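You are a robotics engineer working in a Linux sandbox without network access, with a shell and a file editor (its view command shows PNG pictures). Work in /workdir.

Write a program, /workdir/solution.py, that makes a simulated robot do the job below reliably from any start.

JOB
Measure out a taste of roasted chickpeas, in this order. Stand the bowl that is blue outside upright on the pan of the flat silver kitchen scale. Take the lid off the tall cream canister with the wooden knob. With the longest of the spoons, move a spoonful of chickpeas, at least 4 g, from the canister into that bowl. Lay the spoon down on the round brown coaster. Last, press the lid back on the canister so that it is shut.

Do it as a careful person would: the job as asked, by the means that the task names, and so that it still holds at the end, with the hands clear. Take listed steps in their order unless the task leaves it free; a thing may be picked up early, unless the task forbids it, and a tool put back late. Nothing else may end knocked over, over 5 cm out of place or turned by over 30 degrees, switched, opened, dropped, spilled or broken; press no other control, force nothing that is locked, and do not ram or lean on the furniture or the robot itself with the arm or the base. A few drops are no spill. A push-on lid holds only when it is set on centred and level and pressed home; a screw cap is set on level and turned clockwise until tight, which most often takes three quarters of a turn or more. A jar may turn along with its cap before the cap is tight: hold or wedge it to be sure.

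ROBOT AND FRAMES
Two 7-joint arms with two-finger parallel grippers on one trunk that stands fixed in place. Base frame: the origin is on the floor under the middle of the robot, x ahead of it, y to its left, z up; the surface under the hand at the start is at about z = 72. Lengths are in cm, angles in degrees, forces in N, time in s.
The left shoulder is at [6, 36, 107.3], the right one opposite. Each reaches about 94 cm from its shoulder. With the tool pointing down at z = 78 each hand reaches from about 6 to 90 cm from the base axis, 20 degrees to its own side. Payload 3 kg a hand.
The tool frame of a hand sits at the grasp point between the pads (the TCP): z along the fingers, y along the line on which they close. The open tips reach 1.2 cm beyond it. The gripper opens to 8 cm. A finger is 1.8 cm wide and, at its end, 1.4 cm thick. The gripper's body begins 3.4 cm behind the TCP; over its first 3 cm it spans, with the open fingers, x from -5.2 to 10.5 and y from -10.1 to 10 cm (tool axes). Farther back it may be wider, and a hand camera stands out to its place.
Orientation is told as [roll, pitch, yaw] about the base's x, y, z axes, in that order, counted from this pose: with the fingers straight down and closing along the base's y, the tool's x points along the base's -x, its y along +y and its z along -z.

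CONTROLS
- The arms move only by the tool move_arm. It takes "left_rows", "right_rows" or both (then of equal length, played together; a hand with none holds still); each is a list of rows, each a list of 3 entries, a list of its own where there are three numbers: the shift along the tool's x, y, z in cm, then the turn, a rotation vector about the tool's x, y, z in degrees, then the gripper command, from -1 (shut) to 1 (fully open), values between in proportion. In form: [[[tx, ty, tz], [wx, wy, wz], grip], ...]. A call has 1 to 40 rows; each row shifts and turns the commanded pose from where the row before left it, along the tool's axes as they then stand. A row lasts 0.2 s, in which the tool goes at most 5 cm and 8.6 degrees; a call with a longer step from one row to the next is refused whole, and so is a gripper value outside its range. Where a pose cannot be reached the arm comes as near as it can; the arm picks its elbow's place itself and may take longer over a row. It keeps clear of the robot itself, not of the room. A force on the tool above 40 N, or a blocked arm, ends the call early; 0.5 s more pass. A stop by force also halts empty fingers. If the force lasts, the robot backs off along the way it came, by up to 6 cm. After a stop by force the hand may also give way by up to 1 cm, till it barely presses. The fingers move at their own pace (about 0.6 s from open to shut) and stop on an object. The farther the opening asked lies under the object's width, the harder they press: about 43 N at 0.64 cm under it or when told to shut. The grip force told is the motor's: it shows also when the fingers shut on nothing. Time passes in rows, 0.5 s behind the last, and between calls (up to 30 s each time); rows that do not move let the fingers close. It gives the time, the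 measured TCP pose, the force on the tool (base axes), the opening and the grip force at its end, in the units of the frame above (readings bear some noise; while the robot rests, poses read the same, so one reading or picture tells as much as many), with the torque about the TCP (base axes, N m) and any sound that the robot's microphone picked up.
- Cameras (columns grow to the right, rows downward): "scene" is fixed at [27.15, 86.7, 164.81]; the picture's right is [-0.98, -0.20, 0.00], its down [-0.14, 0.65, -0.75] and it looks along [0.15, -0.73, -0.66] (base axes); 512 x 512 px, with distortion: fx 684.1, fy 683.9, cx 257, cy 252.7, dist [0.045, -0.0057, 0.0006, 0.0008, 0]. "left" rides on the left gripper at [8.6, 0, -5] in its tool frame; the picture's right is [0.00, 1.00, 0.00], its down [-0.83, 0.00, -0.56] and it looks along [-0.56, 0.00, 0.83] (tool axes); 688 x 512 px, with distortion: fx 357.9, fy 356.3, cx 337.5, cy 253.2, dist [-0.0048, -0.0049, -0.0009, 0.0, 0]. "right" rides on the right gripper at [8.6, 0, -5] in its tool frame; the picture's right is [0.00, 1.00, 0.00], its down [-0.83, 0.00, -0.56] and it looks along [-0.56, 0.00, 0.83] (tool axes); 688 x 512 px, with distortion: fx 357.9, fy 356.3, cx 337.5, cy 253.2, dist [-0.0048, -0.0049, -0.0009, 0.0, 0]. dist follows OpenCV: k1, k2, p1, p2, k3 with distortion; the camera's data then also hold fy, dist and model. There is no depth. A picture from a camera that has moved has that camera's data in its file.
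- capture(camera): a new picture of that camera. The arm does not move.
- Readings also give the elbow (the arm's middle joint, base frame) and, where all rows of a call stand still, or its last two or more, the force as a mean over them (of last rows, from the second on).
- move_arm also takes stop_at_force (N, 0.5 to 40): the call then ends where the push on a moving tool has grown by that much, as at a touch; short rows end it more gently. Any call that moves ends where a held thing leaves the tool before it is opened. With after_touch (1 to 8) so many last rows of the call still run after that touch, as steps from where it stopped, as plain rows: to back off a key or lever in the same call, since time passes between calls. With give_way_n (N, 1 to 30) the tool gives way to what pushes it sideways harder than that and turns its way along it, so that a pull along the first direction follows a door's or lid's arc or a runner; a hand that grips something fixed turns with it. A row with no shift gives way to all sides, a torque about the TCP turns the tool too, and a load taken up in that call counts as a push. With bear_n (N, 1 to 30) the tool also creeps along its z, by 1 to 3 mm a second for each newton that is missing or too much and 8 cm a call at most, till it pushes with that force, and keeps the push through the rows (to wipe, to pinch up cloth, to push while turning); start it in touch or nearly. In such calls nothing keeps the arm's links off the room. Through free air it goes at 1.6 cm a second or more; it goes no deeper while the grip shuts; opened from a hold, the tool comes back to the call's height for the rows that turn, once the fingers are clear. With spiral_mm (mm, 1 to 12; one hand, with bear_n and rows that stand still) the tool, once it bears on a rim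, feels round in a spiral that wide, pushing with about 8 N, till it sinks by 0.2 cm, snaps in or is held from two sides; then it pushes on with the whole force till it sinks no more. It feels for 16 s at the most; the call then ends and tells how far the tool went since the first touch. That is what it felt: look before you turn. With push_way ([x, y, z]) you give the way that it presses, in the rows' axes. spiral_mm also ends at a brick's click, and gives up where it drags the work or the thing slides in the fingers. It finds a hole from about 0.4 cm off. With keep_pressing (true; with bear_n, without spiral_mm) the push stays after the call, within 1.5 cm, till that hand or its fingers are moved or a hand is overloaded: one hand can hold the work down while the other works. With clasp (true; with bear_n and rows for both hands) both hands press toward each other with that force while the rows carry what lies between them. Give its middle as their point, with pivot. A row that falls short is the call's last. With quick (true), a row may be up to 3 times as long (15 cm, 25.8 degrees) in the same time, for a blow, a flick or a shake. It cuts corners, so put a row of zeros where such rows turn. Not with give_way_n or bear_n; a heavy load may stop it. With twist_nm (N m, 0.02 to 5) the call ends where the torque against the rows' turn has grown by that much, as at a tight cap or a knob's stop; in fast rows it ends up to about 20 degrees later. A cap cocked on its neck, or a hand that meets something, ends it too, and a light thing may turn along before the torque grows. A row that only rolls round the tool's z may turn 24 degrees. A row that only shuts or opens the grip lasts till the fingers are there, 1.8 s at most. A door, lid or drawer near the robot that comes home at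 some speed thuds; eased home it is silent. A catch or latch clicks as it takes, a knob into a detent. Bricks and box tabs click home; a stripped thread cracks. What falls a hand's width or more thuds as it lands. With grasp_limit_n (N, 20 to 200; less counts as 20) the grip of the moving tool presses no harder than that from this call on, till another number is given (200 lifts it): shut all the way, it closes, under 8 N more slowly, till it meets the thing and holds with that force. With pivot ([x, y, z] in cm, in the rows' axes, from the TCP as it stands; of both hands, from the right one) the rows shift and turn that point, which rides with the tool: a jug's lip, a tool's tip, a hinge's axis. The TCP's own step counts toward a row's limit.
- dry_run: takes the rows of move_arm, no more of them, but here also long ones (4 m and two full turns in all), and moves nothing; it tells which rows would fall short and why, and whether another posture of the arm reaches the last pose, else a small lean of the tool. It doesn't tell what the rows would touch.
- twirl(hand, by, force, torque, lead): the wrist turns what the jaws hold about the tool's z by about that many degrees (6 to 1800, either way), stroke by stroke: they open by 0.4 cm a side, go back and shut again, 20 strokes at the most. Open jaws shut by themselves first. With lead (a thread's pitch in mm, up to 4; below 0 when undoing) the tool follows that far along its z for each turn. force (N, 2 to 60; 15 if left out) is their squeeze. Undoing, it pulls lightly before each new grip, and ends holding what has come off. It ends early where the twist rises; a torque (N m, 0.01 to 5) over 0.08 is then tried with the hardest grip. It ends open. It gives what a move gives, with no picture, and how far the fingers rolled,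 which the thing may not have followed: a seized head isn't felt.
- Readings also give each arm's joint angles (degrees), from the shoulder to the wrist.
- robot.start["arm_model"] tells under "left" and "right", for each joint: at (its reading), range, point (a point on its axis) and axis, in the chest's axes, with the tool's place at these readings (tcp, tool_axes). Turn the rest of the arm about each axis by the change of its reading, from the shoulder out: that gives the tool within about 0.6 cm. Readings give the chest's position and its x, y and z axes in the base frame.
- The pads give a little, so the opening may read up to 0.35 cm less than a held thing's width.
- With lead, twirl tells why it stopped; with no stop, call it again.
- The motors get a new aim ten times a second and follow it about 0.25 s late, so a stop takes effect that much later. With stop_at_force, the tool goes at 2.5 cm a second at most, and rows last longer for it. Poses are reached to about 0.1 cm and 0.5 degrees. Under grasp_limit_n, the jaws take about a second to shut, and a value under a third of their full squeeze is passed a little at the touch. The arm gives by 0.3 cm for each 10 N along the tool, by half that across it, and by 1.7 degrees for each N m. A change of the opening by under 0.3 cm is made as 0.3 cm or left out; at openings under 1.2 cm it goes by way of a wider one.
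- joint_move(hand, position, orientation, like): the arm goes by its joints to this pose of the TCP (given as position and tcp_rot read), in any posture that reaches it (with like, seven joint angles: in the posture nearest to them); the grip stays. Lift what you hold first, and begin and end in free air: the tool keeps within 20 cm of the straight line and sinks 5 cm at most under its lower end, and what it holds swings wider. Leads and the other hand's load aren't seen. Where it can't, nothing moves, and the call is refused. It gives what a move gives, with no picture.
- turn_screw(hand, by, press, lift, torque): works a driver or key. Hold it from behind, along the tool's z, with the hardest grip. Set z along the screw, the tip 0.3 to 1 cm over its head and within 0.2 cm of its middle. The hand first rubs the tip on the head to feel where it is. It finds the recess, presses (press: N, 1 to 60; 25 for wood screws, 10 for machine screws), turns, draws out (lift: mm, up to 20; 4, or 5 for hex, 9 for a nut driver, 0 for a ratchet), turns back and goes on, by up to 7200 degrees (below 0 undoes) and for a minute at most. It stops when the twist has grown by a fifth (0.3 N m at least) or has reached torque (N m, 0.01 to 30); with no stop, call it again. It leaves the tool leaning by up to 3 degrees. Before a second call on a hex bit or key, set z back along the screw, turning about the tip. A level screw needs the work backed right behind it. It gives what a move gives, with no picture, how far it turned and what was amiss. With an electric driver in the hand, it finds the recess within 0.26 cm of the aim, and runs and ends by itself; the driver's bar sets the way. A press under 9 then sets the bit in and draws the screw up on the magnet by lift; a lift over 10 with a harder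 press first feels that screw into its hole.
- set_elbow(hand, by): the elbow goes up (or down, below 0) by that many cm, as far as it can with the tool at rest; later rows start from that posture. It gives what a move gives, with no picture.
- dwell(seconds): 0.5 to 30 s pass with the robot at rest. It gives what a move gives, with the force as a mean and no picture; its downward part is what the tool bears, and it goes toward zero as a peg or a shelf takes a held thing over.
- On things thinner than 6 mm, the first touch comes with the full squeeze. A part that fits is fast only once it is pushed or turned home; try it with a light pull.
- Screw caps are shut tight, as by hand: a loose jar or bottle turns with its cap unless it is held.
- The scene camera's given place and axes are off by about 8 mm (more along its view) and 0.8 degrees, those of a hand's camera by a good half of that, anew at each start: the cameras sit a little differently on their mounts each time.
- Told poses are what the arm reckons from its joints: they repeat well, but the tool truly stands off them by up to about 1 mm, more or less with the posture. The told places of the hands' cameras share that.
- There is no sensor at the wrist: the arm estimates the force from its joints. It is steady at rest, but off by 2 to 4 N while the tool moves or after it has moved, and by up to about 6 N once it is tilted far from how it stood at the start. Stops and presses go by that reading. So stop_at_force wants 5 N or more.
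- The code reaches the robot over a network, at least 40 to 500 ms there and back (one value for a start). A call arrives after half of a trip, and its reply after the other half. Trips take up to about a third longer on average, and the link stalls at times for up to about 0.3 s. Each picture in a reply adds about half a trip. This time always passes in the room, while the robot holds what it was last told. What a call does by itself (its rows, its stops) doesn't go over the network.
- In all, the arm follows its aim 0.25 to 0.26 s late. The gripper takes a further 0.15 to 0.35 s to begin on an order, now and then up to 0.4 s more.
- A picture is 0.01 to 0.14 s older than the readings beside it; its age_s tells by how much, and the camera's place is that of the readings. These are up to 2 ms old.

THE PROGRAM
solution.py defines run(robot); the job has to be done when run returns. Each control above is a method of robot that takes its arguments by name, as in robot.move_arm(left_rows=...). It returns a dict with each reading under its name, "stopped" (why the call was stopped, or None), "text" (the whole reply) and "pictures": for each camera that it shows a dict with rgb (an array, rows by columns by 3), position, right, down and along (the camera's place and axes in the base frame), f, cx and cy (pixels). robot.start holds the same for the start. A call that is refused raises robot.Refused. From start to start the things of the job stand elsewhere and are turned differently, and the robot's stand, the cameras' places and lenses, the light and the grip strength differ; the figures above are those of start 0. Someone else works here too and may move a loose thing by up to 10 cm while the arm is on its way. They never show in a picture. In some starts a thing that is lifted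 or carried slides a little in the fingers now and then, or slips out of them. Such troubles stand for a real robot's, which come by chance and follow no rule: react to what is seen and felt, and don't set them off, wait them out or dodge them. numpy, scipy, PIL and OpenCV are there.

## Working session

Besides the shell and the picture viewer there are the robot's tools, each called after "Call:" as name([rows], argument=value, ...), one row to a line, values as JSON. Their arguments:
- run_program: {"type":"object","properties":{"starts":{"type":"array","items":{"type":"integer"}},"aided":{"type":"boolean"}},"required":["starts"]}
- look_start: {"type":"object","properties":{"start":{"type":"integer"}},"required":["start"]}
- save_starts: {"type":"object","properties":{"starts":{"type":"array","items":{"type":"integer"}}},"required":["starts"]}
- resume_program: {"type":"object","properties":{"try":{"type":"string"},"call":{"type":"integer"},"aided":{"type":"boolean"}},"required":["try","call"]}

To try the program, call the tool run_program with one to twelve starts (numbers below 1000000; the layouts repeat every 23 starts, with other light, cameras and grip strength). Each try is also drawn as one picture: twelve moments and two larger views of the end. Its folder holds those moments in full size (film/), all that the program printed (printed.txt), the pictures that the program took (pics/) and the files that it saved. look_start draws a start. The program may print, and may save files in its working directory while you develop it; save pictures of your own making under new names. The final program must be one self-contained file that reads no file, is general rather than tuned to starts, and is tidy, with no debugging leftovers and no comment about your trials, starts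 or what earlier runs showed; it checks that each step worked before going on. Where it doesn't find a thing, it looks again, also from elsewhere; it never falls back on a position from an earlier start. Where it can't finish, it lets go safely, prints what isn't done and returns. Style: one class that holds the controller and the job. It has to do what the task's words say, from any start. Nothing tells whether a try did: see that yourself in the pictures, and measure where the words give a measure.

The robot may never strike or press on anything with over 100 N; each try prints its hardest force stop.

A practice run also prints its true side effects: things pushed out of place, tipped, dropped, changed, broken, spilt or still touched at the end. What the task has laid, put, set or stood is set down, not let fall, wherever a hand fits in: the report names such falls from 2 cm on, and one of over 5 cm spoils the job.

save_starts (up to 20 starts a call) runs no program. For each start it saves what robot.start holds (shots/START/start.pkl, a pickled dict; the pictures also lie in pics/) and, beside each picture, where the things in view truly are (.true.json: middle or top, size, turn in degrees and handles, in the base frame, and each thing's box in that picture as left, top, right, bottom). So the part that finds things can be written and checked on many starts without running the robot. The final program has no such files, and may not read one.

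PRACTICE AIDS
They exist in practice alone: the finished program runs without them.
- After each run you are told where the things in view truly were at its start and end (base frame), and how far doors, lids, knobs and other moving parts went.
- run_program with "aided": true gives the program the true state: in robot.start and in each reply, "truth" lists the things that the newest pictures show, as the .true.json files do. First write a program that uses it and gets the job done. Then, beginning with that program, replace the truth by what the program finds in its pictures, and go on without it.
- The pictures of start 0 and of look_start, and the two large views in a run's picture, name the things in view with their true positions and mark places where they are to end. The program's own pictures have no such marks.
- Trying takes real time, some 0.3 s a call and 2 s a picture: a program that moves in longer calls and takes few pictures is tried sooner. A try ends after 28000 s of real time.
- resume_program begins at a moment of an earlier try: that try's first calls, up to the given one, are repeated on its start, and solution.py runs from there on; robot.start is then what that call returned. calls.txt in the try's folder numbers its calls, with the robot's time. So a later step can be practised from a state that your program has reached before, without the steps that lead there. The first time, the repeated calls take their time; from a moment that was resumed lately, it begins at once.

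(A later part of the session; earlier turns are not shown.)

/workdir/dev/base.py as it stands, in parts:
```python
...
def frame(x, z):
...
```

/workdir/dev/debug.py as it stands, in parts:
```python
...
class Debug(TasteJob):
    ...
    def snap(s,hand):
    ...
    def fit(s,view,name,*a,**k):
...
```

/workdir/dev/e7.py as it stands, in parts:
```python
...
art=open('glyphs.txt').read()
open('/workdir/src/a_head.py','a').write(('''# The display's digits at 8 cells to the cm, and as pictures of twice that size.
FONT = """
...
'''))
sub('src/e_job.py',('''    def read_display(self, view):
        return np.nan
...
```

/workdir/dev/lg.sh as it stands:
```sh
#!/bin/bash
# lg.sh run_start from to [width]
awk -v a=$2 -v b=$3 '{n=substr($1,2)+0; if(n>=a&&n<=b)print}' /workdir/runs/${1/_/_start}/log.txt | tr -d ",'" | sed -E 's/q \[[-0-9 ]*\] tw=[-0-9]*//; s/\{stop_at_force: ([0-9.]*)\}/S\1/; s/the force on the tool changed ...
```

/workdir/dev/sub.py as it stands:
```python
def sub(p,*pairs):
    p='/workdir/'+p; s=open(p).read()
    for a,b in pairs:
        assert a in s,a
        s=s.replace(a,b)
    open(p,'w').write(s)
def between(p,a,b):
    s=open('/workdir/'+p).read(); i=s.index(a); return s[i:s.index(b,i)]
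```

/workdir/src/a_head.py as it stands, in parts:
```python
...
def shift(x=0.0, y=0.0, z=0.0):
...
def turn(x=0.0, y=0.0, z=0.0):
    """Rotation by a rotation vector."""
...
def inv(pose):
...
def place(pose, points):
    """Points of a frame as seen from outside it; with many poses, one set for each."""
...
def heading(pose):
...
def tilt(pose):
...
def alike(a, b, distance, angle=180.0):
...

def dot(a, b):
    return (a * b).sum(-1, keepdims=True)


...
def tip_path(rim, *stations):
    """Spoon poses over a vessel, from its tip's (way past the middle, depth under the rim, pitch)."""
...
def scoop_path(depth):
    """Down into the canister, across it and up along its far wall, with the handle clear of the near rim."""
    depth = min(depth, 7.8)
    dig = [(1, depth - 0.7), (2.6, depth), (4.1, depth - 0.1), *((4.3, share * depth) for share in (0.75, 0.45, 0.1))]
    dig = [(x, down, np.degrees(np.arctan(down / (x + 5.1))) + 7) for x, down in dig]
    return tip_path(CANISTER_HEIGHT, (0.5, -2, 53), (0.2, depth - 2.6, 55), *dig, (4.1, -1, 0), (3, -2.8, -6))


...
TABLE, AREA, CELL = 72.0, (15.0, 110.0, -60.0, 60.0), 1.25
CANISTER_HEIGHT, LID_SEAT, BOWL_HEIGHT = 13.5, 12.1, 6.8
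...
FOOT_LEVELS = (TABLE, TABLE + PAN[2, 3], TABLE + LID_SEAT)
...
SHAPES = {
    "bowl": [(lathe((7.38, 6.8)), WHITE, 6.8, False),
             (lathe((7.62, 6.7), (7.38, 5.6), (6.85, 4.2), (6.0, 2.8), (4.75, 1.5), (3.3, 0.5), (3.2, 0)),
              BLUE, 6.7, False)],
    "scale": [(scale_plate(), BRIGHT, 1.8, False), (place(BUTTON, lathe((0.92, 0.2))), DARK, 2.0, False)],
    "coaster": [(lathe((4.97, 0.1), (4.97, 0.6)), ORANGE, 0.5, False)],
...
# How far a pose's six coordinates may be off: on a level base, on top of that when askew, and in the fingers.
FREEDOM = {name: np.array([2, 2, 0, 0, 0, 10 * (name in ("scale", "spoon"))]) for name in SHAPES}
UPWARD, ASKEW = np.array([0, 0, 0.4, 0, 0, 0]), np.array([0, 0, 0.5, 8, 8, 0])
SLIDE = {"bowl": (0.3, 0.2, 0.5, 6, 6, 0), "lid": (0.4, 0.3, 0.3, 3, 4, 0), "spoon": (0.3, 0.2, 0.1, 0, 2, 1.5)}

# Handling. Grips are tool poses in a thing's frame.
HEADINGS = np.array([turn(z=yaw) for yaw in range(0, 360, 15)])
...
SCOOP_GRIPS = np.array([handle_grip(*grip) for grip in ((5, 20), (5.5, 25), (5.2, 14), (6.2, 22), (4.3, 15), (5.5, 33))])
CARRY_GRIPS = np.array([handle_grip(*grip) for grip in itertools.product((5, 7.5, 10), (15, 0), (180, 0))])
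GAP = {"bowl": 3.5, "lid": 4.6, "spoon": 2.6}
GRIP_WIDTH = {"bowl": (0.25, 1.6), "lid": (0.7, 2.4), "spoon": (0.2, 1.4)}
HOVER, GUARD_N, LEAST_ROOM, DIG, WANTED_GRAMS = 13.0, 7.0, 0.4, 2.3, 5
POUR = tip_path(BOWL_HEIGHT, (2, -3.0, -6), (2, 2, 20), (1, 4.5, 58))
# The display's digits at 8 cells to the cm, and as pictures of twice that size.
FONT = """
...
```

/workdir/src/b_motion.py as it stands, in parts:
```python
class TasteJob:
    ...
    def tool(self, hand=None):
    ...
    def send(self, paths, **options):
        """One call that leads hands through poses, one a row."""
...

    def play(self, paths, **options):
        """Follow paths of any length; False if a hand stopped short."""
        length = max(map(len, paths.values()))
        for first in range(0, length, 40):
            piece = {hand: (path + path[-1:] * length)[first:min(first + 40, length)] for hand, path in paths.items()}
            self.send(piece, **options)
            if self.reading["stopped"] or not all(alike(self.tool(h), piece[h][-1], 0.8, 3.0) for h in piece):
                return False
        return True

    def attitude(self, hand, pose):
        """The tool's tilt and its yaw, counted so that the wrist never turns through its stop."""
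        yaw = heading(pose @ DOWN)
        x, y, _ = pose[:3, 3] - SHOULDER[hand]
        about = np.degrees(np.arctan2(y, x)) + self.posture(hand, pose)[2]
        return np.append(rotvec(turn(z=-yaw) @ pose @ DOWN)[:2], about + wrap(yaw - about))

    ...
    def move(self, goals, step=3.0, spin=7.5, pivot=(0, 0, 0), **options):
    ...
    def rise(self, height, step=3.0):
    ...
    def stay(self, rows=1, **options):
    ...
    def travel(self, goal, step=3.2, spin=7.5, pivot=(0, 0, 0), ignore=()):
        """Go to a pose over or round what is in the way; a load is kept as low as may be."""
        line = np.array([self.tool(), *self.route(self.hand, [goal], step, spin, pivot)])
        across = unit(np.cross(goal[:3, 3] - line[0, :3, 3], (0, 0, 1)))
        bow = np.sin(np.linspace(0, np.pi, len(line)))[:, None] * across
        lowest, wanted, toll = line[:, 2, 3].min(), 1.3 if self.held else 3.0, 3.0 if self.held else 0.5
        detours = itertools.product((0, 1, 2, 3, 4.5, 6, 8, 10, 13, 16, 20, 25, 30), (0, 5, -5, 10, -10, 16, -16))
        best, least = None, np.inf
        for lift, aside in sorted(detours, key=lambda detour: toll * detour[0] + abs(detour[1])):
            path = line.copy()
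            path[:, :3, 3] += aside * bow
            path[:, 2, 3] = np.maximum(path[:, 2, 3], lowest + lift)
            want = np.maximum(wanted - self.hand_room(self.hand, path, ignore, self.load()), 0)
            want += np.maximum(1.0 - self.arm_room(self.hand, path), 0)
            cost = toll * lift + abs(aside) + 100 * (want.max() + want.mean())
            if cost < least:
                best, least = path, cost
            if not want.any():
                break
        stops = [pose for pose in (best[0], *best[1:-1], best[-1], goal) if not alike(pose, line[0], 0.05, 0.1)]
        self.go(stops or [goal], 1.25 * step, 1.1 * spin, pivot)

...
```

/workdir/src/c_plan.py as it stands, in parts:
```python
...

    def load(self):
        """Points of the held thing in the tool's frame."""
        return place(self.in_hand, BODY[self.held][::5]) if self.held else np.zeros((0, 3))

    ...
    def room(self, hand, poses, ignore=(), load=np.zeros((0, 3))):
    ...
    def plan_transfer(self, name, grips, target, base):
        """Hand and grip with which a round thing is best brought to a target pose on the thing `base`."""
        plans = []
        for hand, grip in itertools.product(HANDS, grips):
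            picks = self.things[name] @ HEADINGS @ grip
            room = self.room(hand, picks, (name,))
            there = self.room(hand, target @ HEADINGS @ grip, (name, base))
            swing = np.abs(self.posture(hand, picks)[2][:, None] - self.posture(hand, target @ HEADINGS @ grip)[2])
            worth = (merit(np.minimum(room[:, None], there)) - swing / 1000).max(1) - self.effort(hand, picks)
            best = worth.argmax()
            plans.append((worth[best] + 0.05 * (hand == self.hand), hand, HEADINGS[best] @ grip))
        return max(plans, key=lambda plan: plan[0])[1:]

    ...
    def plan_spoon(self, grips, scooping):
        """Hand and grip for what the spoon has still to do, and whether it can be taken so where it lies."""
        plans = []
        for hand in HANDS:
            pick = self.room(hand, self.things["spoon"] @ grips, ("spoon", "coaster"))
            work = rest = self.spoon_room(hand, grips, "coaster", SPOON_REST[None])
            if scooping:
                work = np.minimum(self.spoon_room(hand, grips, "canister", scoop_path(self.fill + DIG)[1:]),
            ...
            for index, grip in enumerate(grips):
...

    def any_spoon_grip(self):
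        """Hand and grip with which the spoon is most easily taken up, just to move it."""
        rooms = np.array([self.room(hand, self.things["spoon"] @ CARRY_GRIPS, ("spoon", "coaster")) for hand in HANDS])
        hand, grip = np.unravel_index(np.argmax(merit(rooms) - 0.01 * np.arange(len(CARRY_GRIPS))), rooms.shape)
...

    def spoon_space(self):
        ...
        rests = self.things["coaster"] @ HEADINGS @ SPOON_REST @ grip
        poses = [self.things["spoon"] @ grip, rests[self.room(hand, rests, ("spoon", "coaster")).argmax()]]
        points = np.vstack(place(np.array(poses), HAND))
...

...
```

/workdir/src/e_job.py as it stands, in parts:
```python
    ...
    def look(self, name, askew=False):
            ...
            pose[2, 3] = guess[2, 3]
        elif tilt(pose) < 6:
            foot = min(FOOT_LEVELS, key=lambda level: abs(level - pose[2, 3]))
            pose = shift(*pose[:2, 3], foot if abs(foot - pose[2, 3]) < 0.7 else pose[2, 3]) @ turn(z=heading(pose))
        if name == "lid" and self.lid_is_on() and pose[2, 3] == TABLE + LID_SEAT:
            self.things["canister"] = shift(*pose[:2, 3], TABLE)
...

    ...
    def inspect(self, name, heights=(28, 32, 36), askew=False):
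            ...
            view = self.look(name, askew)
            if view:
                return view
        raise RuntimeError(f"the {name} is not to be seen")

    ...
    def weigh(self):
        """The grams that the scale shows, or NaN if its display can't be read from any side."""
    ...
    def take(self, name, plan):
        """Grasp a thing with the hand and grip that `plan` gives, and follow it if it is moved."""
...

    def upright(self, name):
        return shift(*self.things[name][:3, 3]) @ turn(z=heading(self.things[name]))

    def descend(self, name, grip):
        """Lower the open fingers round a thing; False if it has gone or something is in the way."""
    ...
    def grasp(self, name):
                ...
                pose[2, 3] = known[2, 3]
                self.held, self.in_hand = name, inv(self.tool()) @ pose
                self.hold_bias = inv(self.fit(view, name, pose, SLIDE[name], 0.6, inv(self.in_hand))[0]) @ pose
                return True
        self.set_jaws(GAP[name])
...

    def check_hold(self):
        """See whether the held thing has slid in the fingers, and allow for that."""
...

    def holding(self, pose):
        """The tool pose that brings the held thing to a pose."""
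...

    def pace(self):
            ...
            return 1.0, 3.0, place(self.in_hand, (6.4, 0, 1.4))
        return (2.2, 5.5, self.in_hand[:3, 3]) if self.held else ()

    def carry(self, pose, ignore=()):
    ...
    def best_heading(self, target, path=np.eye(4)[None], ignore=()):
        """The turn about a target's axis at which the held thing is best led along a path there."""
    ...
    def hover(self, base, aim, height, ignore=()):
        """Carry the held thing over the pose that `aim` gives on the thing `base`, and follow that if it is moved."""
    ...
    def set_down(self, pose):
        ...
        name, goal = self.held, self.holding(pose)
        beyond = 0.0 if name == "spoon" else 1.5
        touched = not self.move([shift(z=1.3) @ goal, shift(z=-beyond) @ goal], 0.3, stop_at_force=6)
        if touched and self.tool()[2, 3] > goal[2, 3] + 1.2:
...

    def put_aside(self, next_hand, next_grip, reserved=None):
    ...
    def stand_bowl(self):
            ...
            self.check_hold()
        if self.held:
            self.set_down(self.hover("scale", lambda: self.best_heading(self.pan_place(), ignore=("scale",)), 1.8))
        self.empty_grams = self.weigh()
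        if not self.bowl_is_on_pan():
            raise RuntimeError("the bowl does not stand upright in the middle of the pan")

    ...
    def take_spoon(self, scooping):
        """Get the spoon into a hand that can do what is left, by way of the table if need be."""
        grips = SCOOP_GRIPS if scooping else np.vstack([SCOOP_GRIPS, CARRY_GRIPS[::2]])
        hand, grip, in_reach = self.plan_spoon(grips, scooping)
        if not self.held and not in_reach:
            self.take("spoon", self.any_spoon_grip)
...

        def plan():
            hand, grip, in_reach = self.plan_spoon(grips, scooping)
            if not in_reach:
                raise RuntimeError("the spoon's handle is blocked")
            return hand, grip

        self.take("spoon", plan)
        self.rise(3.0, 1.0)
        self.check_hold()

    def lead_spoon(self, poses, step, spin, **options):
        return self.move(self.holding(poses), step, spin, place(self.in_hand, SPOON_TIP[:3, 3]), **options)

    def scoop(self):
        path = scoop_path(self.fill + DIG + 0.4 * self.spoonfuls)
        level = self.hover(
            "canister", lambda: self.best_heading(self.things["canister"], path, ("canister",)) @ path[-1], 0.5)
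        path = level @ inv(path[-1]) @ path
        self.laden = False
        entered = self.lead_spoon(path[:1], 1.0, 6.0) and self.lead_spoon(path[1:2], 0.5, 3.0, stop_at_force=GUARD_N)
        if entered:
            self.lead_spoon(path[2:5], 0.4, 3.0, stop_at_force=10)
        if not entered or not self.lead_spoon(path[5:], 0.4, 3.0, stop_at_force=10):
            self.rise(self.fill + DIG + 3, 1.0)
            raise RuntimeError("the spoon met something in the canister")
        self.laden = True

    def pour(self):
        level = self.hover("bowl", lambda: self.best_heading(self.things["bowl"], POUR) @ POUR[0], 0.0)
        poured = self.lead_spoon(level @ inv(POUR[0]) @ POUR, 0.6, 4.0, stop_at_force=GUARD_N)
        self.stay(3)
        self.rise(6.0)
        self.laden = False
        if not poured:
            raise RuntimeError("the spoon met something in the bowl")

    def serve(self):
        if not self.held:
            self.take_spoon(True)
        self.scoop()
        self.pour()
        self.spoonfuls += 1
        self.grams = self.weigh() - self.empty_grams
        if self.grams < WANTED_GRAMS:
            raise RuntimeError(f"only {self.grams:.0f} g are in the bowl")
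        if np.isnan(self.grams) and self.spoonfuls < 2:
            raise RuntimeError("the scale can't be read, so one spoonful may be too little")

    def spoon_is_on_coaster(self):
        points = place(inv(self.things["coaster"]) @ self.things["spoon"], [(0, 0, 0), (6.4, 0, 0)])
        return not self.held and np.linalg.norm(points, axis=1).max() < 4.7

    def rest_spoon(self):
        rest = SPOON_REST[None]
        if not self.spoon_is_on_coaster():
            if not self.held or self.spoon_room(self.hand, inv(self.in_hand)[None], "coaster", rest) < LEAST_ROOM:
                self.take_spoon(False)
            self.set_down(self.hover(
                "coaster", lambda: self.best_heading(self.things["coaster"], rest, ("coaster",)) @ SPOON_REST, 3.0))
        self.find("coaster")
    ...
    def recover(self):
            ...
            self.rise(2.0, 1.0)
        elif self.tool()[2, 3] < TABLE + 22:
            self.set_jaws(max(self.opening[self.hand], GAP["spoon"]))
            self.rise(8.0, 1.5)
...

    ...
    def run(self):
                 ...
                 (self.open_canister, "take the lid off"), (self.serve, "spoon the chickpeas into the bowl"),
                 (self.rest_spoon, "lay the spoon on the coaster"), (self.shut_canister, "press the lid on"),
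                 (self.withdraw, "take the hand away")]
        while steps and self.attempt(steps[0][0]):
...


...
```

View /workdir/dev/m0.png

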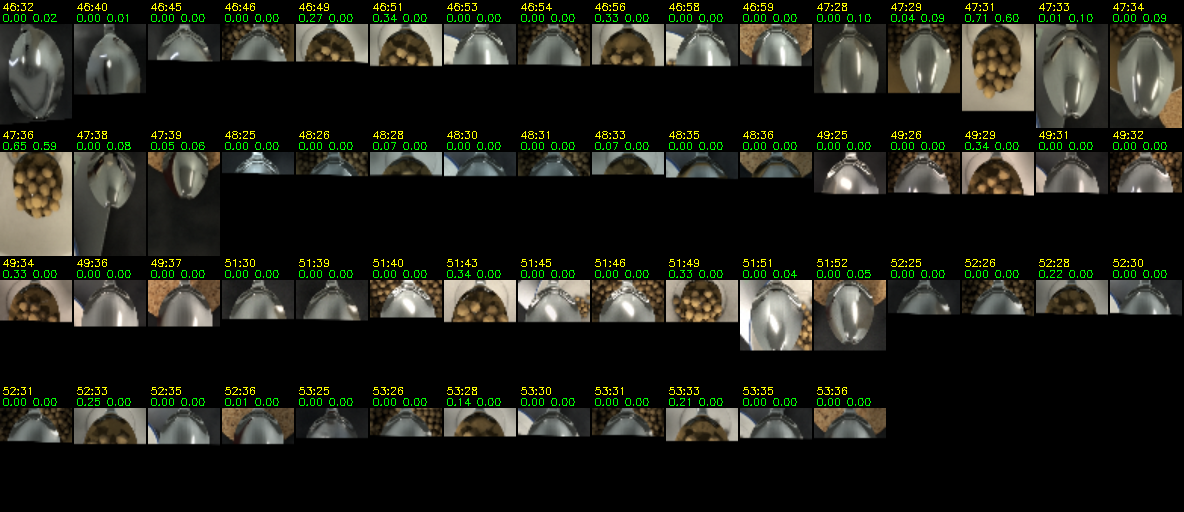

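```bash
cd /workdir && dev/lg.sh 010_50 18 50 190; cat runs/010_start48/printed.txt; grep -h -B1 -A4 "ERROR the bowl slipped" runs/*/log.txt | tr -d ",'" | sed -E 's/q \[[-0-9 ]*\] tw=[-0-9]*//' | cut -c1-170
```

```text
[18 34s] grasp p09 bowl True [0.89/80 0.91/88] err=[-0.13 0.06 0.0] tilt=0/0 in_hand [0.29 5.99 7.11] bias [ 0.32 0.08 -0.05] [-0.3 -1.7 0.4]
[19 35s] mv r 4 [51.87 15.91 81.21] d=0.09/0.2 F [-2.7 -1.1 2.0] w 0.29 
[20 35s] hold p10 bowl [0.00/8 0.00/13] [-0. -0. -0.] [0. 0. 0.] err=[0.07 -0.42 3.1] tilt=0/8
[21 39s] mv r 18 [57.57 -20.3 81.28] d=0.12/0.5 F [-0.4 0.8 1.0] w 0.29 
[22 39s] hold p11 bowl [0.00/6 0.00/19] [-0. -0. -0.] [0. 0. 0.] err=[0.19 -0.47 2.87] tilt=0/8
[23 39s] look p12 scale False [0.00/1 0.26/20 0.00/0 0.30/25] moved=0.00 err=[-0.19 15.44 0.0] tilt=0/0
[24 42s] mv r 11 [58.02 -20.84 87.87] d=6.49/24.1 F [0.4 -0.7 0.2] w 0.0 row 6 (right hand): the held thing left the tool; the commanded pose i
[24 42s] ERROR the bowl slipped out of the fingers [stand_bowl:933 hover:891 find:776 inspect:768 lookouts:763 travel:306 go:270 move:267 play:244 send:1119 send:237]
[24 42s] RECOVER 
[25 43s] mv r 3 [58.02 -20.84 87.89] d=0.02/0.0 F [0.1 -0.7 0.5] w 2.6 
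[26 45s] mv r 6 [57.98 -20.84 95.87] d=0.04/0.0 F [-0.9 -0.2 0.5] w 2.6 
[27 45s] look p13 bowl True [0.00/14 0.92/295 0.92/295] moved=7.89 err=[-0.13 -0.04 0.0] tilt=0/0
[28 47s] mv r 5 [59.24 -12.62 90.76] d=0.06/0.1 F [-0.8 -2.7 0.8] w 3.51 
[29 47s] look p14 bowl True [0.82/263] moved=0.22 err=[-0.08 -0.26 0.0] tilt=0/0
[30 48s] mv r 2 [59.26 -12.86 87.93] d=0.13/0.0 F [-0.3 -1.3 1.7] w 3.51 
[31 52s] mv r 15 S7.0 [59.27 -12.81 80.77] d=0.05/0.1 F [-1.7 -1.0 1.9] w 3.51 
[32 52s] look p15 bowl True [0.88/182] moved=0.08 err=[-0.07 -0.34 0.0] tilt=0/0
[33 54s] mv r 9 S7.0 [59.29 -12.93 77.81] d=0.04/0.0 F [-0.6 -1.1 1.2] w 3.51 
[34 56s] mv r 3 [59.3 -12.93 77.81] d=0.01/0.2 F [0.1 -0.8 1.1] w 1.09 
[35 56s] grasp p16 bowl True [0.61/66 0.88/86] err=[0.13 0.06 0.0] tilt=0/0 in_hand [-0.07 6.12 7.23] bias [-0.15 -0.2 -0.24] [-0.8 0.3 -0. ]
[36 57s] mv r 4 [59.22 -12.94 81.24] d=0.09/0.5 F [-0.9 -0.4 -1.6] w 1.09 
[37 57s] hold p17 bowl [0.00/17 0.67/87] [-0.05 0.12 0.13] [ 5.8 0.4 -0. ] err=[-0.06 -0.32 -0.09] tilt=6/6
[38 59s] mv r 6 [58.02 -20.21 81.47] d=0.03/0.2 F [-0.5 -1.0 -1.8] w 1.09 
[39 59s] hold p18 bowl [0.66/85 0.81/104] [ 0.03 -0.02 -0.06] [-0.2 -0.4 -0. ] err=[-0.04 -0.33 0.04] tilt=0/0
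[40 59s] look p19 scale False [0.00/1 0.00/16 0.30/15 0.00/19] moved=0.00 err=[-0.19 15.54 0.0] tilt=0/0
[41 63s] mv r 11 [58.21 -21.04 94.3] d=0.11/0.4 F [-0.6 -0.9 -2.1] w 1.09 
[42 63s] look p20 scale True [0.00/7 1.00/63 0.13/14 0.16/23] moved=15.74 err=[-0.04 -0.21 0.0] tilt=0/0
[43 69s] mv r 27 [53.6 -49.13 81.39] d=0.08/0.2 F [-1.6 -2.0 -2.7] w 0.31 
[44 69s] hold p21 bowl [0.20/26 0.29/35] [-0. -0. -0.] [ 0. -0. 0.] err=[-0.19 0.49 1.57] tilt=0/3
[45 69s] look p22 scale True [0.99/71] moved=0.32 err=[0.05 0.11 0.0] tilt=0/0
[46 71s] mv r 2 [53.83 -48.75 81.51] d=0.09/0.3 F [-2.1 -1.0 -2.4] w 0.31 
[47 72s] mv r 12 S6 [53.79 -48.8 80.99] d=2.85/0.7 F [-1.3 -3.6 -0.9] w 0.31 row 4 (right hand): FORCE
[47 72s] ERROR something is in the way of the bowl [stand_bowl:933 set_down:909]
[47 72s] RECOVER 
[48 73s] mv r 3 [53.71 -48.74 82.96] d=0.10/0.7 F [-0.6 -1.3 -2.8] w 0.31 
[49 74s] mv r 2 [53.88 -48.78 81.41] d=0.08/0.4 F [-0.7 -2.7 -1.8] w 0.34 
[50 74s] hold p23 bowl [0.17/23 0.27/32] [-0. -0. -0.] [ 0. -0. 0.] err=[-0.13 0.54 1.59] tilt=0/3
Trouble: the scale can't be read, so one spoonful may be too little.
Done, but the weight of the chickpeas could not be read.
['fill 4.8']
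[24 42s]  mv r 11  [58.02 -20.84 87.87] d=6.49/24.1 F [0.4 -0.7 0.2] w 0.0   row 6 (right hand): the held thing left the tool; the commanded pose i
[24 42s] ERROR the bowl slipped out of the fingers [stand_bowl:933 hover:891 find:776 inspect:768 lookouts:763 travel:306 go:270 move:267 play:244 send:1119 send:237]
[24 42s] RECOVER 
[25 43s]  mv r 3  [58.02 -20.84 87.89] d=0.02/0.0 F [0.1 -0.7 0.5] w 2.6   
[26 45s]  mv r 6  [57.98 -20.84 95.87] d=0.04/0.0 F [-0.9 -0.2 0.5] w 2.6   
[27 45s] look p13 bowl True [0.00/14 0.92/295 0.92/295] moved=7.89 err=[-0.13 -0.04 0.0] tilt=0/0
--
[21 36s]  mv l 22  [45.73 18.44 82.23] d=39.57/95.2 F [2.5 2.0 -1.7] w 0.0   row 3 (left hand): the held thing left the tool; the commanded pose is
[21 36s] ERROR the bowl slipped out of the fingers [stand_bowl:933 hover:889 carry:879 travel:306 go:270 move:267 play:244 send:1119 send:237]
[21 36s] RECOVER 
[22 38s]  mv l 3  [45.72 18.46 82.23] d=0.02/0.1 F [1.6 1.3 -1.5] w 2.59   
[23 40s]  mv l 6  [45.73 18.45 90.26] d=0.03/0.0 F [2.0 1.6 -1.2] w 2.59   
[24 40s] look p11 bowl True [0.04/14 0.93/233 0.52/123] moved=3.67 err=[0.12 -0.21 0.0] tilt=0/0
```

```bash
cd /workdir/dev && python3 t15.py '0[01][890]*' bowl lid 2>&1 | cut -c1-200 | head -70
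```

```text
Traceback (most recent call last):
  File "/workdir/dev/t15.py", line 7, in <module>
    L=open(run+'/log.txt').read().split('\n')
      ~~~~^^^^^^^^^^^^^^^^
FileNotFoundError: [Errno 2] No such file or directory: '/workdir/runs/008_start0/log.txt'
```

```bash
cd /workdir/dev && python3 t15.py '010*' bowl lid 2>&1 | cut -c1-260 | head -70;  grep -h -E "hold p[0-9]+ (bowl|lid)" ../runs/010*/log.txt | awk '{print $5,$6,$7}' | tr -d "[]'," | sort | awk '{printf "%s ", $0; if(NR%6==0) print ""}'
```

```text
 46 bowl: p14(-.1 -.2 .6|.2 6/6) p15(-.2 -.2 .6|0 1/1)
 46 lid: p22(0 .1 .1|-.1 0/1) p23(.1 0 0|0 0/1)
 46 lid: p66(0 0 .1|-.1 0/0)
 46 lid: p71(0 0 .1|-.1 0/0) p72(.1 0 0|0 0/0)
 47 bowl: p13(.1 .2 .6|0 5/5) p14(0 .2 .6|0 1/1)
 47 lid: p21(0 -.1 .1|-.1 0/0) p22(0 -.1 .1|0 3/4)
 47 lid: p46(0 0 0|0 0/0) p47(0 0 0|0 0/0)
 48 bowl: p10(0 -.3 .5|-.7 4/5) p11(-.1 -.3 .6|-.8 0/3)
 48 lid: p18(0 -.1 .1|-.1 0/0) p19(-.1 0 .1|0 5/5)
 48 lid: p43(0 0 0|-.1 0/0) p44(0 -.1 .2|-.1 4/5)
 49 bowl: p10(.1 .3 .6|-.1 5/5) p11(.1 .3 .6|-.1 0/0)
 49 lid: p18(0 0 .1|-.1 0/0) p19(0 0 0|0 0/0)
 49 lid: p44(0 0 0|0 0/0) p45(-.1 0 0|0 0/0)
 50 bowl: p10(.1 -.8 3.0|-2.9 0/8) p11(-.1 -.8 2.8|-2.7 0/8)
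 50 bowl: p17(0 -.3 .7|.2 6/6) p18(0 -.3 .7|.1 0/0) p21(-.3 -.9 2.2|-1.4 0/3) p23(-.2 -.9 2.2|-1.4 0/3) p25(-.2 -.8 2.2|-1.4 0/3) p27(-.2 -.9 2.2|-1.4 0/3) p29(-.1 -.8 2.2|-1.4 0/2) p30(-.1 -.9 2.2|-1.4 0/3) p31(-.1 -.8 2.3|-1.5 0/3) p32(-.1 -.8 2.3|-1.5 0/2) 
 51 bowl: p10(0 .3 .4|.1 5/4)
 51 bowl: p15(0 .2 .7|-.1 6/5) p16(0 .3 .7|-.1 1/0)
 51 lid: p23(0 .1 0|0 0/0) p24(0 .1 0|0 0/0)
 51 lid: p59(-.1 0 0|0 0/0) p60(-.1 0 -.1|.1 0/0)
 52 bowl: p10(0 .1 .3|0 3/3) p11(-.2 .2 .4|0 1/1)
 52 lid: p18(0 .1 0|0 0/0) p19(0 0 0|0 0/0)
 52 lid: p43(0 0 0|0 0/0) p44(.1 0 0|0 0/0)
 53 bowl: p10(-.1 .2 .5|-.1 4/4) p11(0 .2 .5|0 1/1)
 53 lid: p18(0 -.1 -.1|0 0/0) p19(.1 0 0|-.1 0/0)
 53 lid: p43(0 0 0|0 0/0) p44(0 0 0|0 1/0)
bowl 0.00/10 0.86/93 bowl 0.00/11 0.00/18 bowl 0.00/12 0.49/49 bowl 0.00/12 0.66/90 bowl 0.00/13 0.86/109 bowl 0.00/14 0.00/17 
bowl 0.00/14 0.76/84 bowl 0.00/16 0.61/62 bowl 0.00/17 0.28/33 bowl 0.00/17 0.67/87 bowl 0.00/17 0.86/102 bowl 0.00/5 0.00/13 
bowl 0.00/6 0.00/19 bowl 0.00/6 0.91/102 bowl 0.00/7 0.00/12 bowl 0.00/8 0.00/13 bowl 0.00/8 0.00/19 bowl 0.17/23 0.27/32 
bowl 0.17/23 0.29/35 bowl 0.20/24 0.81/106 bowl 0.20/26 0.29/35 bowl 0.23/25 0.63/69 bowl 0.23/30 0.66/88 bowl 0.36/49 0.75/97 
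bowl 0.41/51 0.72/92 bowl 0.61/67 0.74/80 bowl 0.66/85 0.81/104 bowl 0.70/84 0.72/87 lid 0.25/33 0.85/113 lid 0.30/39 0.96/127 
lid 0.35/50 0.94/125 lid 0.67/89 0.68/91 lid 0.72/95 0.92/122 lid 0.73/112 0.80/106 lid 0.76/103 0.73/98 lid 0.78/105 0.86/115 
lid 0.80/113 0.84/126 lid 0.81/108 0.84/113 lid 0.82/110 0.93/125 lid 0.83/110 0.79/119 lid 0.83/110 0.82/127 lid 0.84/112 0.85/111 
lid 0.84/115 0.81/109 lid 0.85/112 0.85/112 lid 0.87/114 0.85/111 lid 0.89/116 0.97/126 lid 0.90/121 0.93/124 lid 0.90/122 0.93/124 
lid 0.92/120 0.92/121 lid 0.92/122 0.95/126 lid 0.93/123 0.94/124 lid 0.93/123 0.95/125 lid 0.93/124 0.94/125 lid 0.94/123 0.94/122 
lid 0.94/123 0.95/125 lid 0.94/124 0.98/130 lid 0.98/127 0.97/125 
```

```bash
cd /workdir && grep -h -B3 -A6 -E "ERROR the (spoon|lid) slipped" runs/*/log.txt | tr -d ",'" | sed -E 's/q \[[-0-9 ]*\] tw=[-0-9]*//; s/; the commanded.*//; s/\[(serve|shut|open|rest).*//' | cut -c1-150
```

```text
[182 358s]  mv r 7  [41.64 14.95 78.51] d=0.07/0.0 F [-0.9 0.1 -0.8] w 2.02   
[183 358s] hold p66 lid [0.93/124 0.94/125] [0. 0. 0.] [-0.  0. -0.] err=[-0.32 0.42 0.06] tilt=0/0
[184 360s]  mv r 22  [41.64 14.88 87.85] d=31.60/29.9 F [-1.4 0.5 -0.5] w 0.0   row 4 (right hand): the held thing left the tool
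[184 360s] ERROR the lid slipped out of the fingers 
[184 360s] RECOVER 
[185 361s]  mv r 3  [41.65 14.88 87.84] d=0.01/0.1 F [-1.4 0.5 -0.3] w 2.6   
[186 363s]  mv r 6  [41.66 14.79 95.83] d=0.09/0.1 F [-0.5 -1.0 -0.4] w 2.6   
[187 363s] look p67 lid True [1.00/137] moved=0.75 err=[-0.27 0.47 0.0] tilt=0/0
[188 365s]  mv r 4  [40.85 15.41 88.93] d=0.05/0.3 F [-0.1 -0.3 -0.3] w 4.59   
[189 365s] look p68 lid True [1.00/171] moved=0.02 err=[-0.27 0.44 0.0] tilt=0/0
--
[73 121s]  mv r 4  [33.38 3.2 76.59] d=0.09/0.1 F [0.6 0.3 -2.5] w 0.98   
[74 121s] hold p30 spoon [0.97/180 0.96/178] [ 0. -0.  0.] [-0. -0.  0.] err=[0.1 -0.02 0.02] tilt=0/0 yaw=-0
[75 122s]  mv r 22  [33.46 3.23 82.66] d=28.78/83.7 F [0.5 -0.3 -0.6] w 0.0   row 3 (right hand): the held thing left the tool
[75 122s] ERROR the spoon slipped out of the fingers 
[75 122s] RECOVER 
[76 124s]  mv r 3  [33.44 3.24 82.67] d=0.02/0.1 F [0.7 -0.1 -0.4] w 2.59   
[77 126s]  mv r 6  [33.45 3.21 90.64] d=0.04/0.1 F [0.8 0.1 -0.8] w 2.59   
[78 126s] look p31 spoon True [0.76/126] moved=0.57 err=[0.57 0.43 -0.16] tilt=10/4 yaw=-0
[79 127s]  mv r 3  [33.09 2.93 86.43] d=0.09/0.2 F [0.9 -0.4 -0.3] w 2.59   
[80 127s] look p32 spoon True [0.76/149] moved=0.07 err=[0.63 0.45 -0.16] tilt=10/4 yaw=-0
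--
[86 137s]  mv r 3  [32.61 2.45 73.63] d=0.01/0.0 F [0.2 -0.8 -0.8] w 0.98   
[87 137s] grasp p34 spoon True [0.96/182 0.99/183] err=[0.08 -0.01 -0.16] tilt=10/4 yaw=-0 in_hand [3.59 0.04 3.18] bias [ 0.01 -0.   -0.22] [ 0.   3.
[88 138s]  mv r 4  [32.64 2.51 76.66] d=0.07/0.1 F [0.3 -0.9 -1.8] w 0.0   row 4 (right hand): the held thing left the tool
[88 138s] ERROR the spoon slipped out of the fingers 
[88 138s] RECOVER 
[89 140s]  mv r 3  [32.64 2.51 76.66] d=0.00/0.0 F [0.4 -1.1 -1.9] w 2.59   
[90 142s]  mv r 6  [32.63 2.43 84.64] d=0.08/0.1 F [0.4 0.4 -1.8] w 2.59   
[91 142s] look p35 spoon True [0.96/201] moved=0.41 err=[0.11 0.03 0.0] tilt=0/0 yaw=0
[92 143s]  mv r 2  [32.4 2.27 86.56] d=0.07/0.3 F [0.7 0.3 -1.5] w 2.59   
[93 143s] look p36 spoon True [0.89/176] moved=0.05 err=[0.09 0.08 0.0] tilt=0/0 yaw=-0
```

```bash
cd /workdir/dev && cat > e8.py <<'E'
from sub import *
sub('src/a_head.py',
('''FREEDOM = {name: np.array([2, 2, 0, 0, 0, 10 * (name in ("scale", "spoon"))]) for name in SHAPES}''',
 '''FREEDOM = {name: np.array([2, 2, 0, 15 * (name == "spoon"), 0, 10 * (name in ("scale", "spoon"))]) for name in SHAPES}'''),
('''SLIDE = {"bowl": (0.3, 0.2, 0.5, 6, 6, 0), "lid": (0.4, 0.3, 0.3, 3, 4, 0), "spoon": (0.3, 0.2, 0.1, 0, 2, 1.5)}
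''','''SLIDE = {"bowl": (0.3, 0.2, 0.5, 6, 6, 0), "lid": (0.4, 0.3, 0.3, 3, 4, 0), "spoon": (0.1, 0.15, 0.05, 0, 1.5, 1.5)}
# Turns about the tool's x and y, through the pinched point, by which a held thing may have swung.
PINCH = shift(-0.6, 0, 0.7)
SWINGS = {"bowl": [(0, 0), (-5, 0), (5, 0)], "lid": [(0, 0)], "spoon": [(0, angle) for angle in range(8, -33, -4)]}
'''),
('"bowl": (0.25, 1.6)','"bowl": (0.55, 1.6)'),
('''*dig, (4.1, -1, 0), (3, -2.8, -6))''','''*dig, (4.1, -1, 0), (2.5, -4, -8))'''),
('''HOVER, GUARD_N, LEAST_ROOM, DIG, WANTED_GRAMS = 13.0, 7.0, 0.4, 2.3, 5
POUR = tip_path(BOWL_HEIGHT, (2, -3.0, -6), (2, 2, 20), (1, 4.5, 58))
''','''HOVER, GUARD_N, LEAST_ROOM, MOST_LEAN, DIG = 13.0, 7.0, 0.4, 35.0, 2.3
POUR = tip_path(BOWL_HEIGHT, (2, -3, -8), (2, 2, 20), (0.7, 4.6, 58), (-0.7, 4.0, 80))
# The scale shows whole grams, so a gain of 5 proves at least 4 g.
WANTED_GRAMS, MOST_SPOONFULS = 5, 4
'''),
('''def dot(a, b):''','''def settled(pose):
    """A nearly level pose made level, and put on the surface that it is near."""
    if tilt(pose) > 6:
        return pose
    foot = min(FOOT_LEVELS, key=lambda level: abs(level - pose[2, 3]))
    return shift(*pose[:2, 3], foot if abs(foot - pose[2, 3]) < 0.7 else pose[2, 3]) @ turn(z=heading(pose))


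def swing(x, y):
    """A turn about the pinched point, in the tool's frame."""
    return PINCH @ turn(x, y) @ inv(PINCH)


def dot(a, b):'''))
sub('src/b_motion.py',
('''        self.laden = False
        self.fill = 5.0
        self.spoonfuls = 0
        self.empty_grams = self.grams = np.nan
''','''        self.good_grip = self.laden = False
        self.fill = 5.0
        self.spoonfuls = 0
        self.empty_grams, self.grams = np.nan, 0.0
'''),
(between('src/b_motion.py','    def play(','    def attitude'),'''    def play(self, paths, **options):
        """Follow paths of any length; False if a hand stopped short.

        The bowl is carried in short calls, since it can sink onto the table without leaving the fingers.
        """
        length, most = max(map(len, paths.values())), 2 if self.held == "bowl" and not options else 40
        for first in range(0, length, most):
            piece = {hand: (path + path[-1:] * length)[first:min(first + most, length)] for hand, path in paths.items()}
            self.send(piece, **options)
            if self.reading["stopped"] or not all(alike(self.tool(h), piece[h][-1], 0.8, 3.0) for h in piece):
                return False
        return True

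'''),
('''        lowest, wanted, toll = line[:, 2, 3].min(), 1.3 if self.held else 3.0, 3.0 if self.held else 0.5
''','''        wanted = {None: 3.0, "spoon": 2.5}.get(self.held, 1.3)
        lowest, toll = line[:, 2, 3].min(), 3.0 if self.held else 0.5
'''))
sub('src/c_plan.py',
('picks = self.things[name] @ HEADINGS @ grip','picks = self.upright(name) @ HEADINGS @ grip'),
('self.room(hand, self.things["spoon"] @ grips,','self.room(hand, self.upright("spoon") @ grips,'),
('self.room(hand, self.things["spoon"] @ CARRY_GRIPS,','self.room(hand, self.upright("spoon") @ CARRY_GRIPS,'),
('poses = [self.things["spoon"] @ grip,','poses = [self.upright("spoon") @ grip,'),
('''    def load(self):''','''    def upright(self, name):
        return shift(*self.things[name][:3, 3]) @ turn(z=heading(self.things[name]))

    def load(self):'''))
sub('src/e_job.py',
('''    def upright(self, name):
        return shift(*self.things[name][:3, 3]) @ turn(z=heading(self.things[name]))

''',''),
('''        elif tilt(pose) < 6:
            foot = min(FOOT_LEVELS, key=lambda level: abs(level - pose[2, 3]))
            pose = shift(*pose[:2, 3], foot if abs(foot - pose[2, 3]) < 0.7 else pose[2, 3]) @ turn(z=heading(pose))
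''','''        pose = settled(pose)
'''),
('''            if view:
                return grams
''','''            if not np.isnan(grams):
                return grams
'''),
('''                self.held, self.in_hand = name, inv(self.tool()) @ pose
                self.hold_bias = inv(self.fit(view, name, pose, SLIDE[name], 0.6, inv(self.in_hand))[0]) @ pose
''','''                pose = settled(pose)
                self.held, self.in_hand = name, inv(self.tool()) @ pose
                self.hold_bias = inv(self.fit_held(view, self.in_hand, SLIDE[name])[0]) @ self.in_hand
'''),
(between('src/e_job.py','    def check_hold(','    def holding'),'''    def fit_held(self, view, in_hand, freedom):
        """Refine the held thing's pose in the tool's frame; gives it with its support in the picture."""
        pose, support, _ = self.fit(view, self.held, self.tool() @ in_hand, freedom, 0.5, inv(in_hand) @ PINCH)
        return inv(self.tool()) @ pose, support

    def check_hold(self):
        """See whether the held thing has swung or slid in the fingers, and allow for that."""
        view, slide = self.snap(self.hand), np.array(SLIDE[self.held])
        expected = self.in_hand @ inv(self.hold_bias)
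        best = max(0.5, self.fit_held(view, expected, 0.01 * slide)[1] + 0.06)
        for x, y in SWINGS[self.held]:
            pose, support = self.fit_held(view, swing(x, y) @ expected, slide)
            if support - abs(y) / 500 > best:
                best, self.in_hand = support - abs(y) / 500, pose @ self.hold_bias
        self.things[self.held] = self.tool() @ self.in_hand

'''),
('''        return (2.2, 5.5, self.in_hand[:3, 3]) if self.held else ()
''','''        if self.held:
            return 1.3 if self.held == "bowl" else 2.2, 5.5, self.in_hand[:3, 3]
        return ()
'''),
('''        beyond = 0.0 if name == "spoon" else 1.5
''','''        beyond = 1.5
        if name == "spoon":
            # A spoon that droops far is pressed back up by its base, so that the hand stays off the table.
            beyond, goal = 0.0, goal @ swing(0, -max(np.degrees(np.arcsin(goal[2, 0])) - MOST_LEAN, 0))
'''),
('''        self.empty_grams = self.weigh()
''','''        if not self.spoonfuls:
            self.empty_grams = self.weigh()
'''),
(between('src/e_job.py','        hand, grip, in_reach = self.plan_spoon(grips, scooping)\n        if not self.held','    def lead_spoon'),'''
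        def plan():
            hand, grip, self.good_grip = self.plan_spoon(grips, scooping)
            return (hand, grip) if self.good_grip else self.any_spoon_grip()

        for _ in range(3):
            if self.held:
                self.put_aside(*self.plan_spoon(grips, scooping)[:2])
            self.take("spoon", plan)
            self.rise(3.0, 1.0)
            self.check_hold()
            if self.good_grip:
                return
        raise RuntimeError("the spoon's handle is blocked")

'''),
(between('src/e_job.py','        self.laden = True\n','    def spoon_is_on_coaster'),'''        self.laden = True
        self.check_hold()
        self.lead_spoon(path[-1:], 0.5, 3.0)

    def pour(self):
        level = self.hover("bowl", lambda: self.best_heading(self.things["bowl"], POUR) @ POUR[0], 3.0)
        path = level @ inv(POUR[0]) @ POUR
        poured = self.lead_spoon(path, 0.6, 4.0, stop_at_force=GUARD_N)
        if poured:
            self.lead_spoon(np.array([shift(z=0.8) @ path[-1], path[-1]] * 2), 1.0, 4.0)
        self.stay(3)
        self.rise(7.0)
        self.laden, self.grams = False, None
        self.spoonfuls += 1
        if not poured:
            raise RuntimeError("the spoon met something in the bowl")

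    def enough_served(self):
        """Whether the scale shows enough; if it can't be read, a second spoonful makes sure."""
        if self.grams is None:
            self.grams = self.weigh() - self.empty_grams
        return self.spoonfuls > 1 if np.isnan(self.grams) else self.grams >= WANTED_GRAMS

    def serve(self):
        while not self.enough_served():
            if self.spoonfuls >= MOST_SPOONFULS:
                raise RuntimeError(f"only {self.grams:.0f} g are in the bowl")
            if not (self.held and self.good_grip):
                self.take_spoon(True)
            if not self.laden:
                self.scoop()
            self.pour()

'''),
('''        elif self.tool()[2, 3] < TABLE + 22:
''','''        elif self.tool()[2, 3] < TABLE + 22 or self.lost:
            if self.lost == "bowl" and self.reading[self.hand + "_gripper_width"] > 0.2:
                sink = max(self.things["bowl"][2, 3] - TABLE - 2.4, 0.1)
                self.move([shift(z=-sink) @ self.tool()], 0.4, stop_at_force=5)
'''),
('''                 (self.rest_spoon, "lay the spoon on the coaster"), (self.shut_canister, "press the lid on"),
                 (self.withdraw, "take the hand away")]''',
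'''                 (self.rest_spoon, "lay the spoon on the coaster"), (self.stand_bowl, "leave the bowl on the scale"),
                 (self.shut_canister, "press the lid on"), (self.withdraw, "take the hand away")]'''))
E
python3 e8.py && python3 - <<'E'
from vt import *
g=SCOOP_GRIPS[0]; print(g.round(2)); print(np.degrees(np.arcsin(g[2,0])))
ih=swing(0,-25)@inv(g); goal=inv(ih); print(np.degrees(np.arcsin(goal[2,0])), place(g@ih,(9.45,0,1.4)))
g2=goal@swing(0,-10); print(np.degrees(np.arcsin(g2[2,0])))
print(CARRY_GRIPS[:,2,0].round(2))
E
```

```text
[[ 0.94 -0.    0.34 -4.45]
 [-0.   -1.    0.    0.  ]
 [ 0.34 -0.   -0.94  1.54]
 [ 0.    0.    0.    1.  ]]
19.999999999999993
44.999999999999986 [ 8.42475927e+00  3.72632642e-16 -4.67965737e+00]
34.99999999999999
[ 0.26 -0.26 -0.   -0.    0.26 -0.26 -0.   -0.    0.26 -0.26 -0.   -0.  ]
```

```bash
cd /workdir/dev && python3 - <<'E'
from sub import *
sub('src/e_job.py',('''        self.laden = False
        entered =''','''        entered ='''))
E
python3 sim.py 2>&1 | cut -c1-210; python3 t12.py
```

```text
Done, with 9 g of chickpeas in the bowl.
0 r:bowl7.9 h-30/5.2 r:lid1.3 put(42,15)c7.0 r:spoon1.2(s5.5 b25) h-60/6.7 h-60/2.5 h-15/3.0 r:lid5.0 h0/8.5 | 194s cpu1 arm0.1 hi3.6
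Done, with 9 g of chickpeas in the bowl.
1 l:bowl5.2 h-105/5.1 l:lid1.3 put(53,18)c6.4 r:spoon2.8(s5.0 b20) h-60/8.1 h-45/2.3 h15/1.5 r:lid6.3 h-30/7.2 | 193s cpu1 arm1.5 hi3.6
Done, with 9 g of chickpeas in the bowl.
2 l:bowl5.0 h-75/7.1 l:lid1.3 put(62,15)c7.7 l:spoon4.3(s5.5 b33) h45/4.7 h30/0.8 h0/2.2 l:lid4.2 h-15/5.6 | 196s cpu1 arm-3.1 hi3.6
Done, with 9 g of chickpeas in the bowl.
3 l:bowl5.2 h-90/5.7 l:lid1.3 put(66,20)c8.7 l:spoon1.6(s5.0 b20) h45/5.1 h15/2.3 h15/2.1 l:lid4.8 h15/7.2 | 198s cpu1 arm1.0 hi3.6
Done, with 9 g of chickpeas in the bowl.
4 r:bowl6.9 h-15/5.7 r:lid1.3 put(51,7)c7.5 r:spoon0.6(s5.5 b33) h-60/3.5 h-75/2.6 h15/0.6 r:lid5.1 h0/4.3 | 188s cpu1 arm0.6 hi3.6
Done, with 9 g of chickpeas in the bowl.
5 l:bowl4.7 h-90/5.7 l:lid1.3 put(37,24)c7.8 r:spoon1.5(s5.0 b20) h-45/5.0 h-45/2.3 h-15/3.6 r:lid5.5 h-30/6.9 | 199s cpu1 arm0.1 hi3.6
Done, with 9 g of chickpeas in the bowl.
6 l:bowl5.6 h75/4.4 l:lid1.3 put(64,14)c6.5 r:spoon1.4(s5.0 b20) h-60/6.5 h-45/2.3 put(48,2)c6.5 l:spoon3.9(s5.0 b20) h15/3.9 l:lid5.1 h-15/6.7 | 231s cpu1 arm0.6 hi3.6
Done, with 9 g of chickpeas in the bowl.
7 l:bowl5.1 h-75/5.1 l:lid1.3 put(63,16)c8.8 l:spoon4.8(s5.0 b20) h45/5.5 h30/2.3 h0/3.7 l:lid4.4 h30/7.7 | 191s cpu1 arm1.6 hi3.6
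Done, with 9 g of chickpeas in the bowl.
8 l:bowl4.1 h30/6.6 l:lid1.3 put(69,-3)c7.9 l:spoon1.4(s5.0 b20) h90/5.6 h45/2.3 h75/3.1 l:lid5.2 h15/5.6 | 193s cpu1 arm3.5 hi3.6
Done, with 9 g of chickpeas in the bowl.
9 l:bowl5.9 h-90/5.6 l:lid1.3 put(53,8)c4.5 r:spoon2.7(s5.0 b20) h-75/7.5 h-45/2.3 h15/3.5 r:lid5.4 h-30/7.5 | 192s cpu1 arm1.6 hi3.6
Done, with 9 g of chickpeas in the bowl.
10 l:bowl4.6 h-105/5.6 l:lid1.3 put(57,14)c5.8 l:spoon4.1(s5.0 b20) h60/6.4 h45/2.3 h30/4.6 l:lid3.8 h-15/7.5 | 195s cpu1 arm3.4 hi3.6
Done, with 9 g of chickpeas in the bowl.
11 l:bowl4.6 h30/6.9 l:lid1.3 put(67,-8)c6.9 l:spoon2.3(s5.0 b20) h75/7.0 h30/2.3 h-75/1.0 l:lid3.9 h-15/6.6 | 203s cpu1 arm1.3 hi3.6
Done, with 9 g of chickpeas in the bowl.
12 l:bowl4.7 h-60/5.6 l:lid1.3 put(61,15)c7.7 l:spoon2.5(s5.0 b20) h45/6.8 h15/2.3 h-75/1.8 l:lid3.8 h-45/7.1 | 194s cpu1 arm1.1 hi3.6
Done, with 9 g of chickpeas in the bowl.
13 l:bowl5.8 h60/6.0 l:lid1.3 put(52,12)c11.9 r:spoon2.8(s5.0 b20) h-60/4.1 h-45/2.3 h0/2.2 r:lid5.5 h-15/5.5 | 200s cpu1 arm0.1 hi3.6
Done, with 9 g of chickpeas in the bowl.
14 l:bowl5.2 h-75/5.5 l:lid1.3 put(53,9)c11.2 l:spoon2.0(s10.0 b0) put(31,7)c9.7 l:spoon5.4(s5.0 b20) h0/4.5 h15/2.3 h45/4.4 r:lid5.7 h-30/6.2 | 216s cpu1 arm0.0 hi3.6
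Done, with 9 g of chickpeas in the bowl.
15 l:bowl5.2 h-75/5.1 l:lid1.3 put(58,-1)c2.5 r:spoon2.6(s5.0 b20) h-60/8.4 h-45/2.3 h-30/3.3 l:lid3.0 h30/3.0 | 201s cpu1 arm1.5 hi3.6
Done, with 9 g of chickpeas in the bowl.
16 l:bowl4.8 h-105/5.6 l:lid1.3 put(63,14)c6.5 l:spoon1.8(s5.0 b20) h60/6.5 h30/2.3 h-15/3.2 l:lid4.8 h15/7.7 | 187s cpu1 arm1.7 hi3.6
Done, with 9 g of chickpeas in the bowl.
17 l:bowl6.5 h60/6.5 r:lid1.3 put(43,13)c10.0 r:spoon3.1(s5.0 b20) h-60/4.6 h-45/2.3 h-15/5.2 r:lid4.8 h0/6.0 | 200s cpu1 arm2.8 hi3.6
Done, with 9 g of chickpeas in the bowl.
18 r:bowl6.9 h-30/4.8 r:lid1.3 put(53,11)c4.7 r:spoon2.2(s5.0 b20) h-60/7.8 h-45/2.3 h90/3.4 r:lid4.4 h15/7.3 | 192s cpu1 arm2.8 hi3.6
Done, with 9 g of chickpeas in the bowl.
19 l:bowl3.5 h-15/6.9 l:lid1.3 put(57,15)c5.4 l:spoon0.6(s5.0 b20) h60/7.3 h30/2.2 h30/3.9 l:lid3.7 h0/7.2 | 191s cpu1 arm2.2 hi3.6
Done, with 9 g of chickpeas in the bowl.
20 l:bowl3.9 h-45/3.6 l:lid1.3 put(68,9)c8.7 r:spoon2.8(s5.0 b20) h-75/6.9 h-45/2.3 h90/1.7 l:lid6.1 h15/6.9 | 213s cpu1 arm2.8 hi3.6
Done, with 9 g of chickpeas in the bowl.
21 l:bowl4.6 h30/5.9 l:lid1.3 put(54,-3)c3.4 r:spoon3.8(s5.0 b20) h-60/8.3 h-60/2.3 h-30/4.9 r:lid3.8 h-15/8.6 | 193s cpu1 arm1.3 hi3.6
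Done, with 9 g of chickpeas in the bowl.
22 l:bowl5.0 h-105/5.6 l:lid1.3 put(60,15)c7.5 l:spoon2.2(s5.0 b20) h45/5.0 h30/2.3 h-75/1.8 l:lid4.3 h-30/6.9 | 193s cpu1 arm1.3 hi3.6
6 [1.59 1.06 0.99 0.92 0.8  0.8  0.8  0.8  0.87] [1.82 1.42 1.45 0.91 2.36 1.51] [53, 55, 48, 45, 40, 33, 23, 11, 0, -8]
6.5 [1.53 1.06 0.97 0.9  0.8  0.8  0.8  0.8  0.87] [1.6  1.25 0.88 0.75 1.8  1.36] [53, 55, 51, 47, 42, 34, 24, 11, 0, -8]
7.2 [1.53 1.05 0.94 0.89 0.8  0.8  0.8  0.8  0.87] [1.25 1.01 0.06 0.48 1.01 1.1 ] [53, 55, 54, 50, 45, 37, 26, 11, 0, -8]
7.8 [1.51 1.02 0.91 0.87 0.8  0.8  0.8  0.8  0.87] [0.54 0.75 0.   0.26 0.32 0.84] [53, 55, 56, 52, 47, 39, 27, 12, 0, -8]
```

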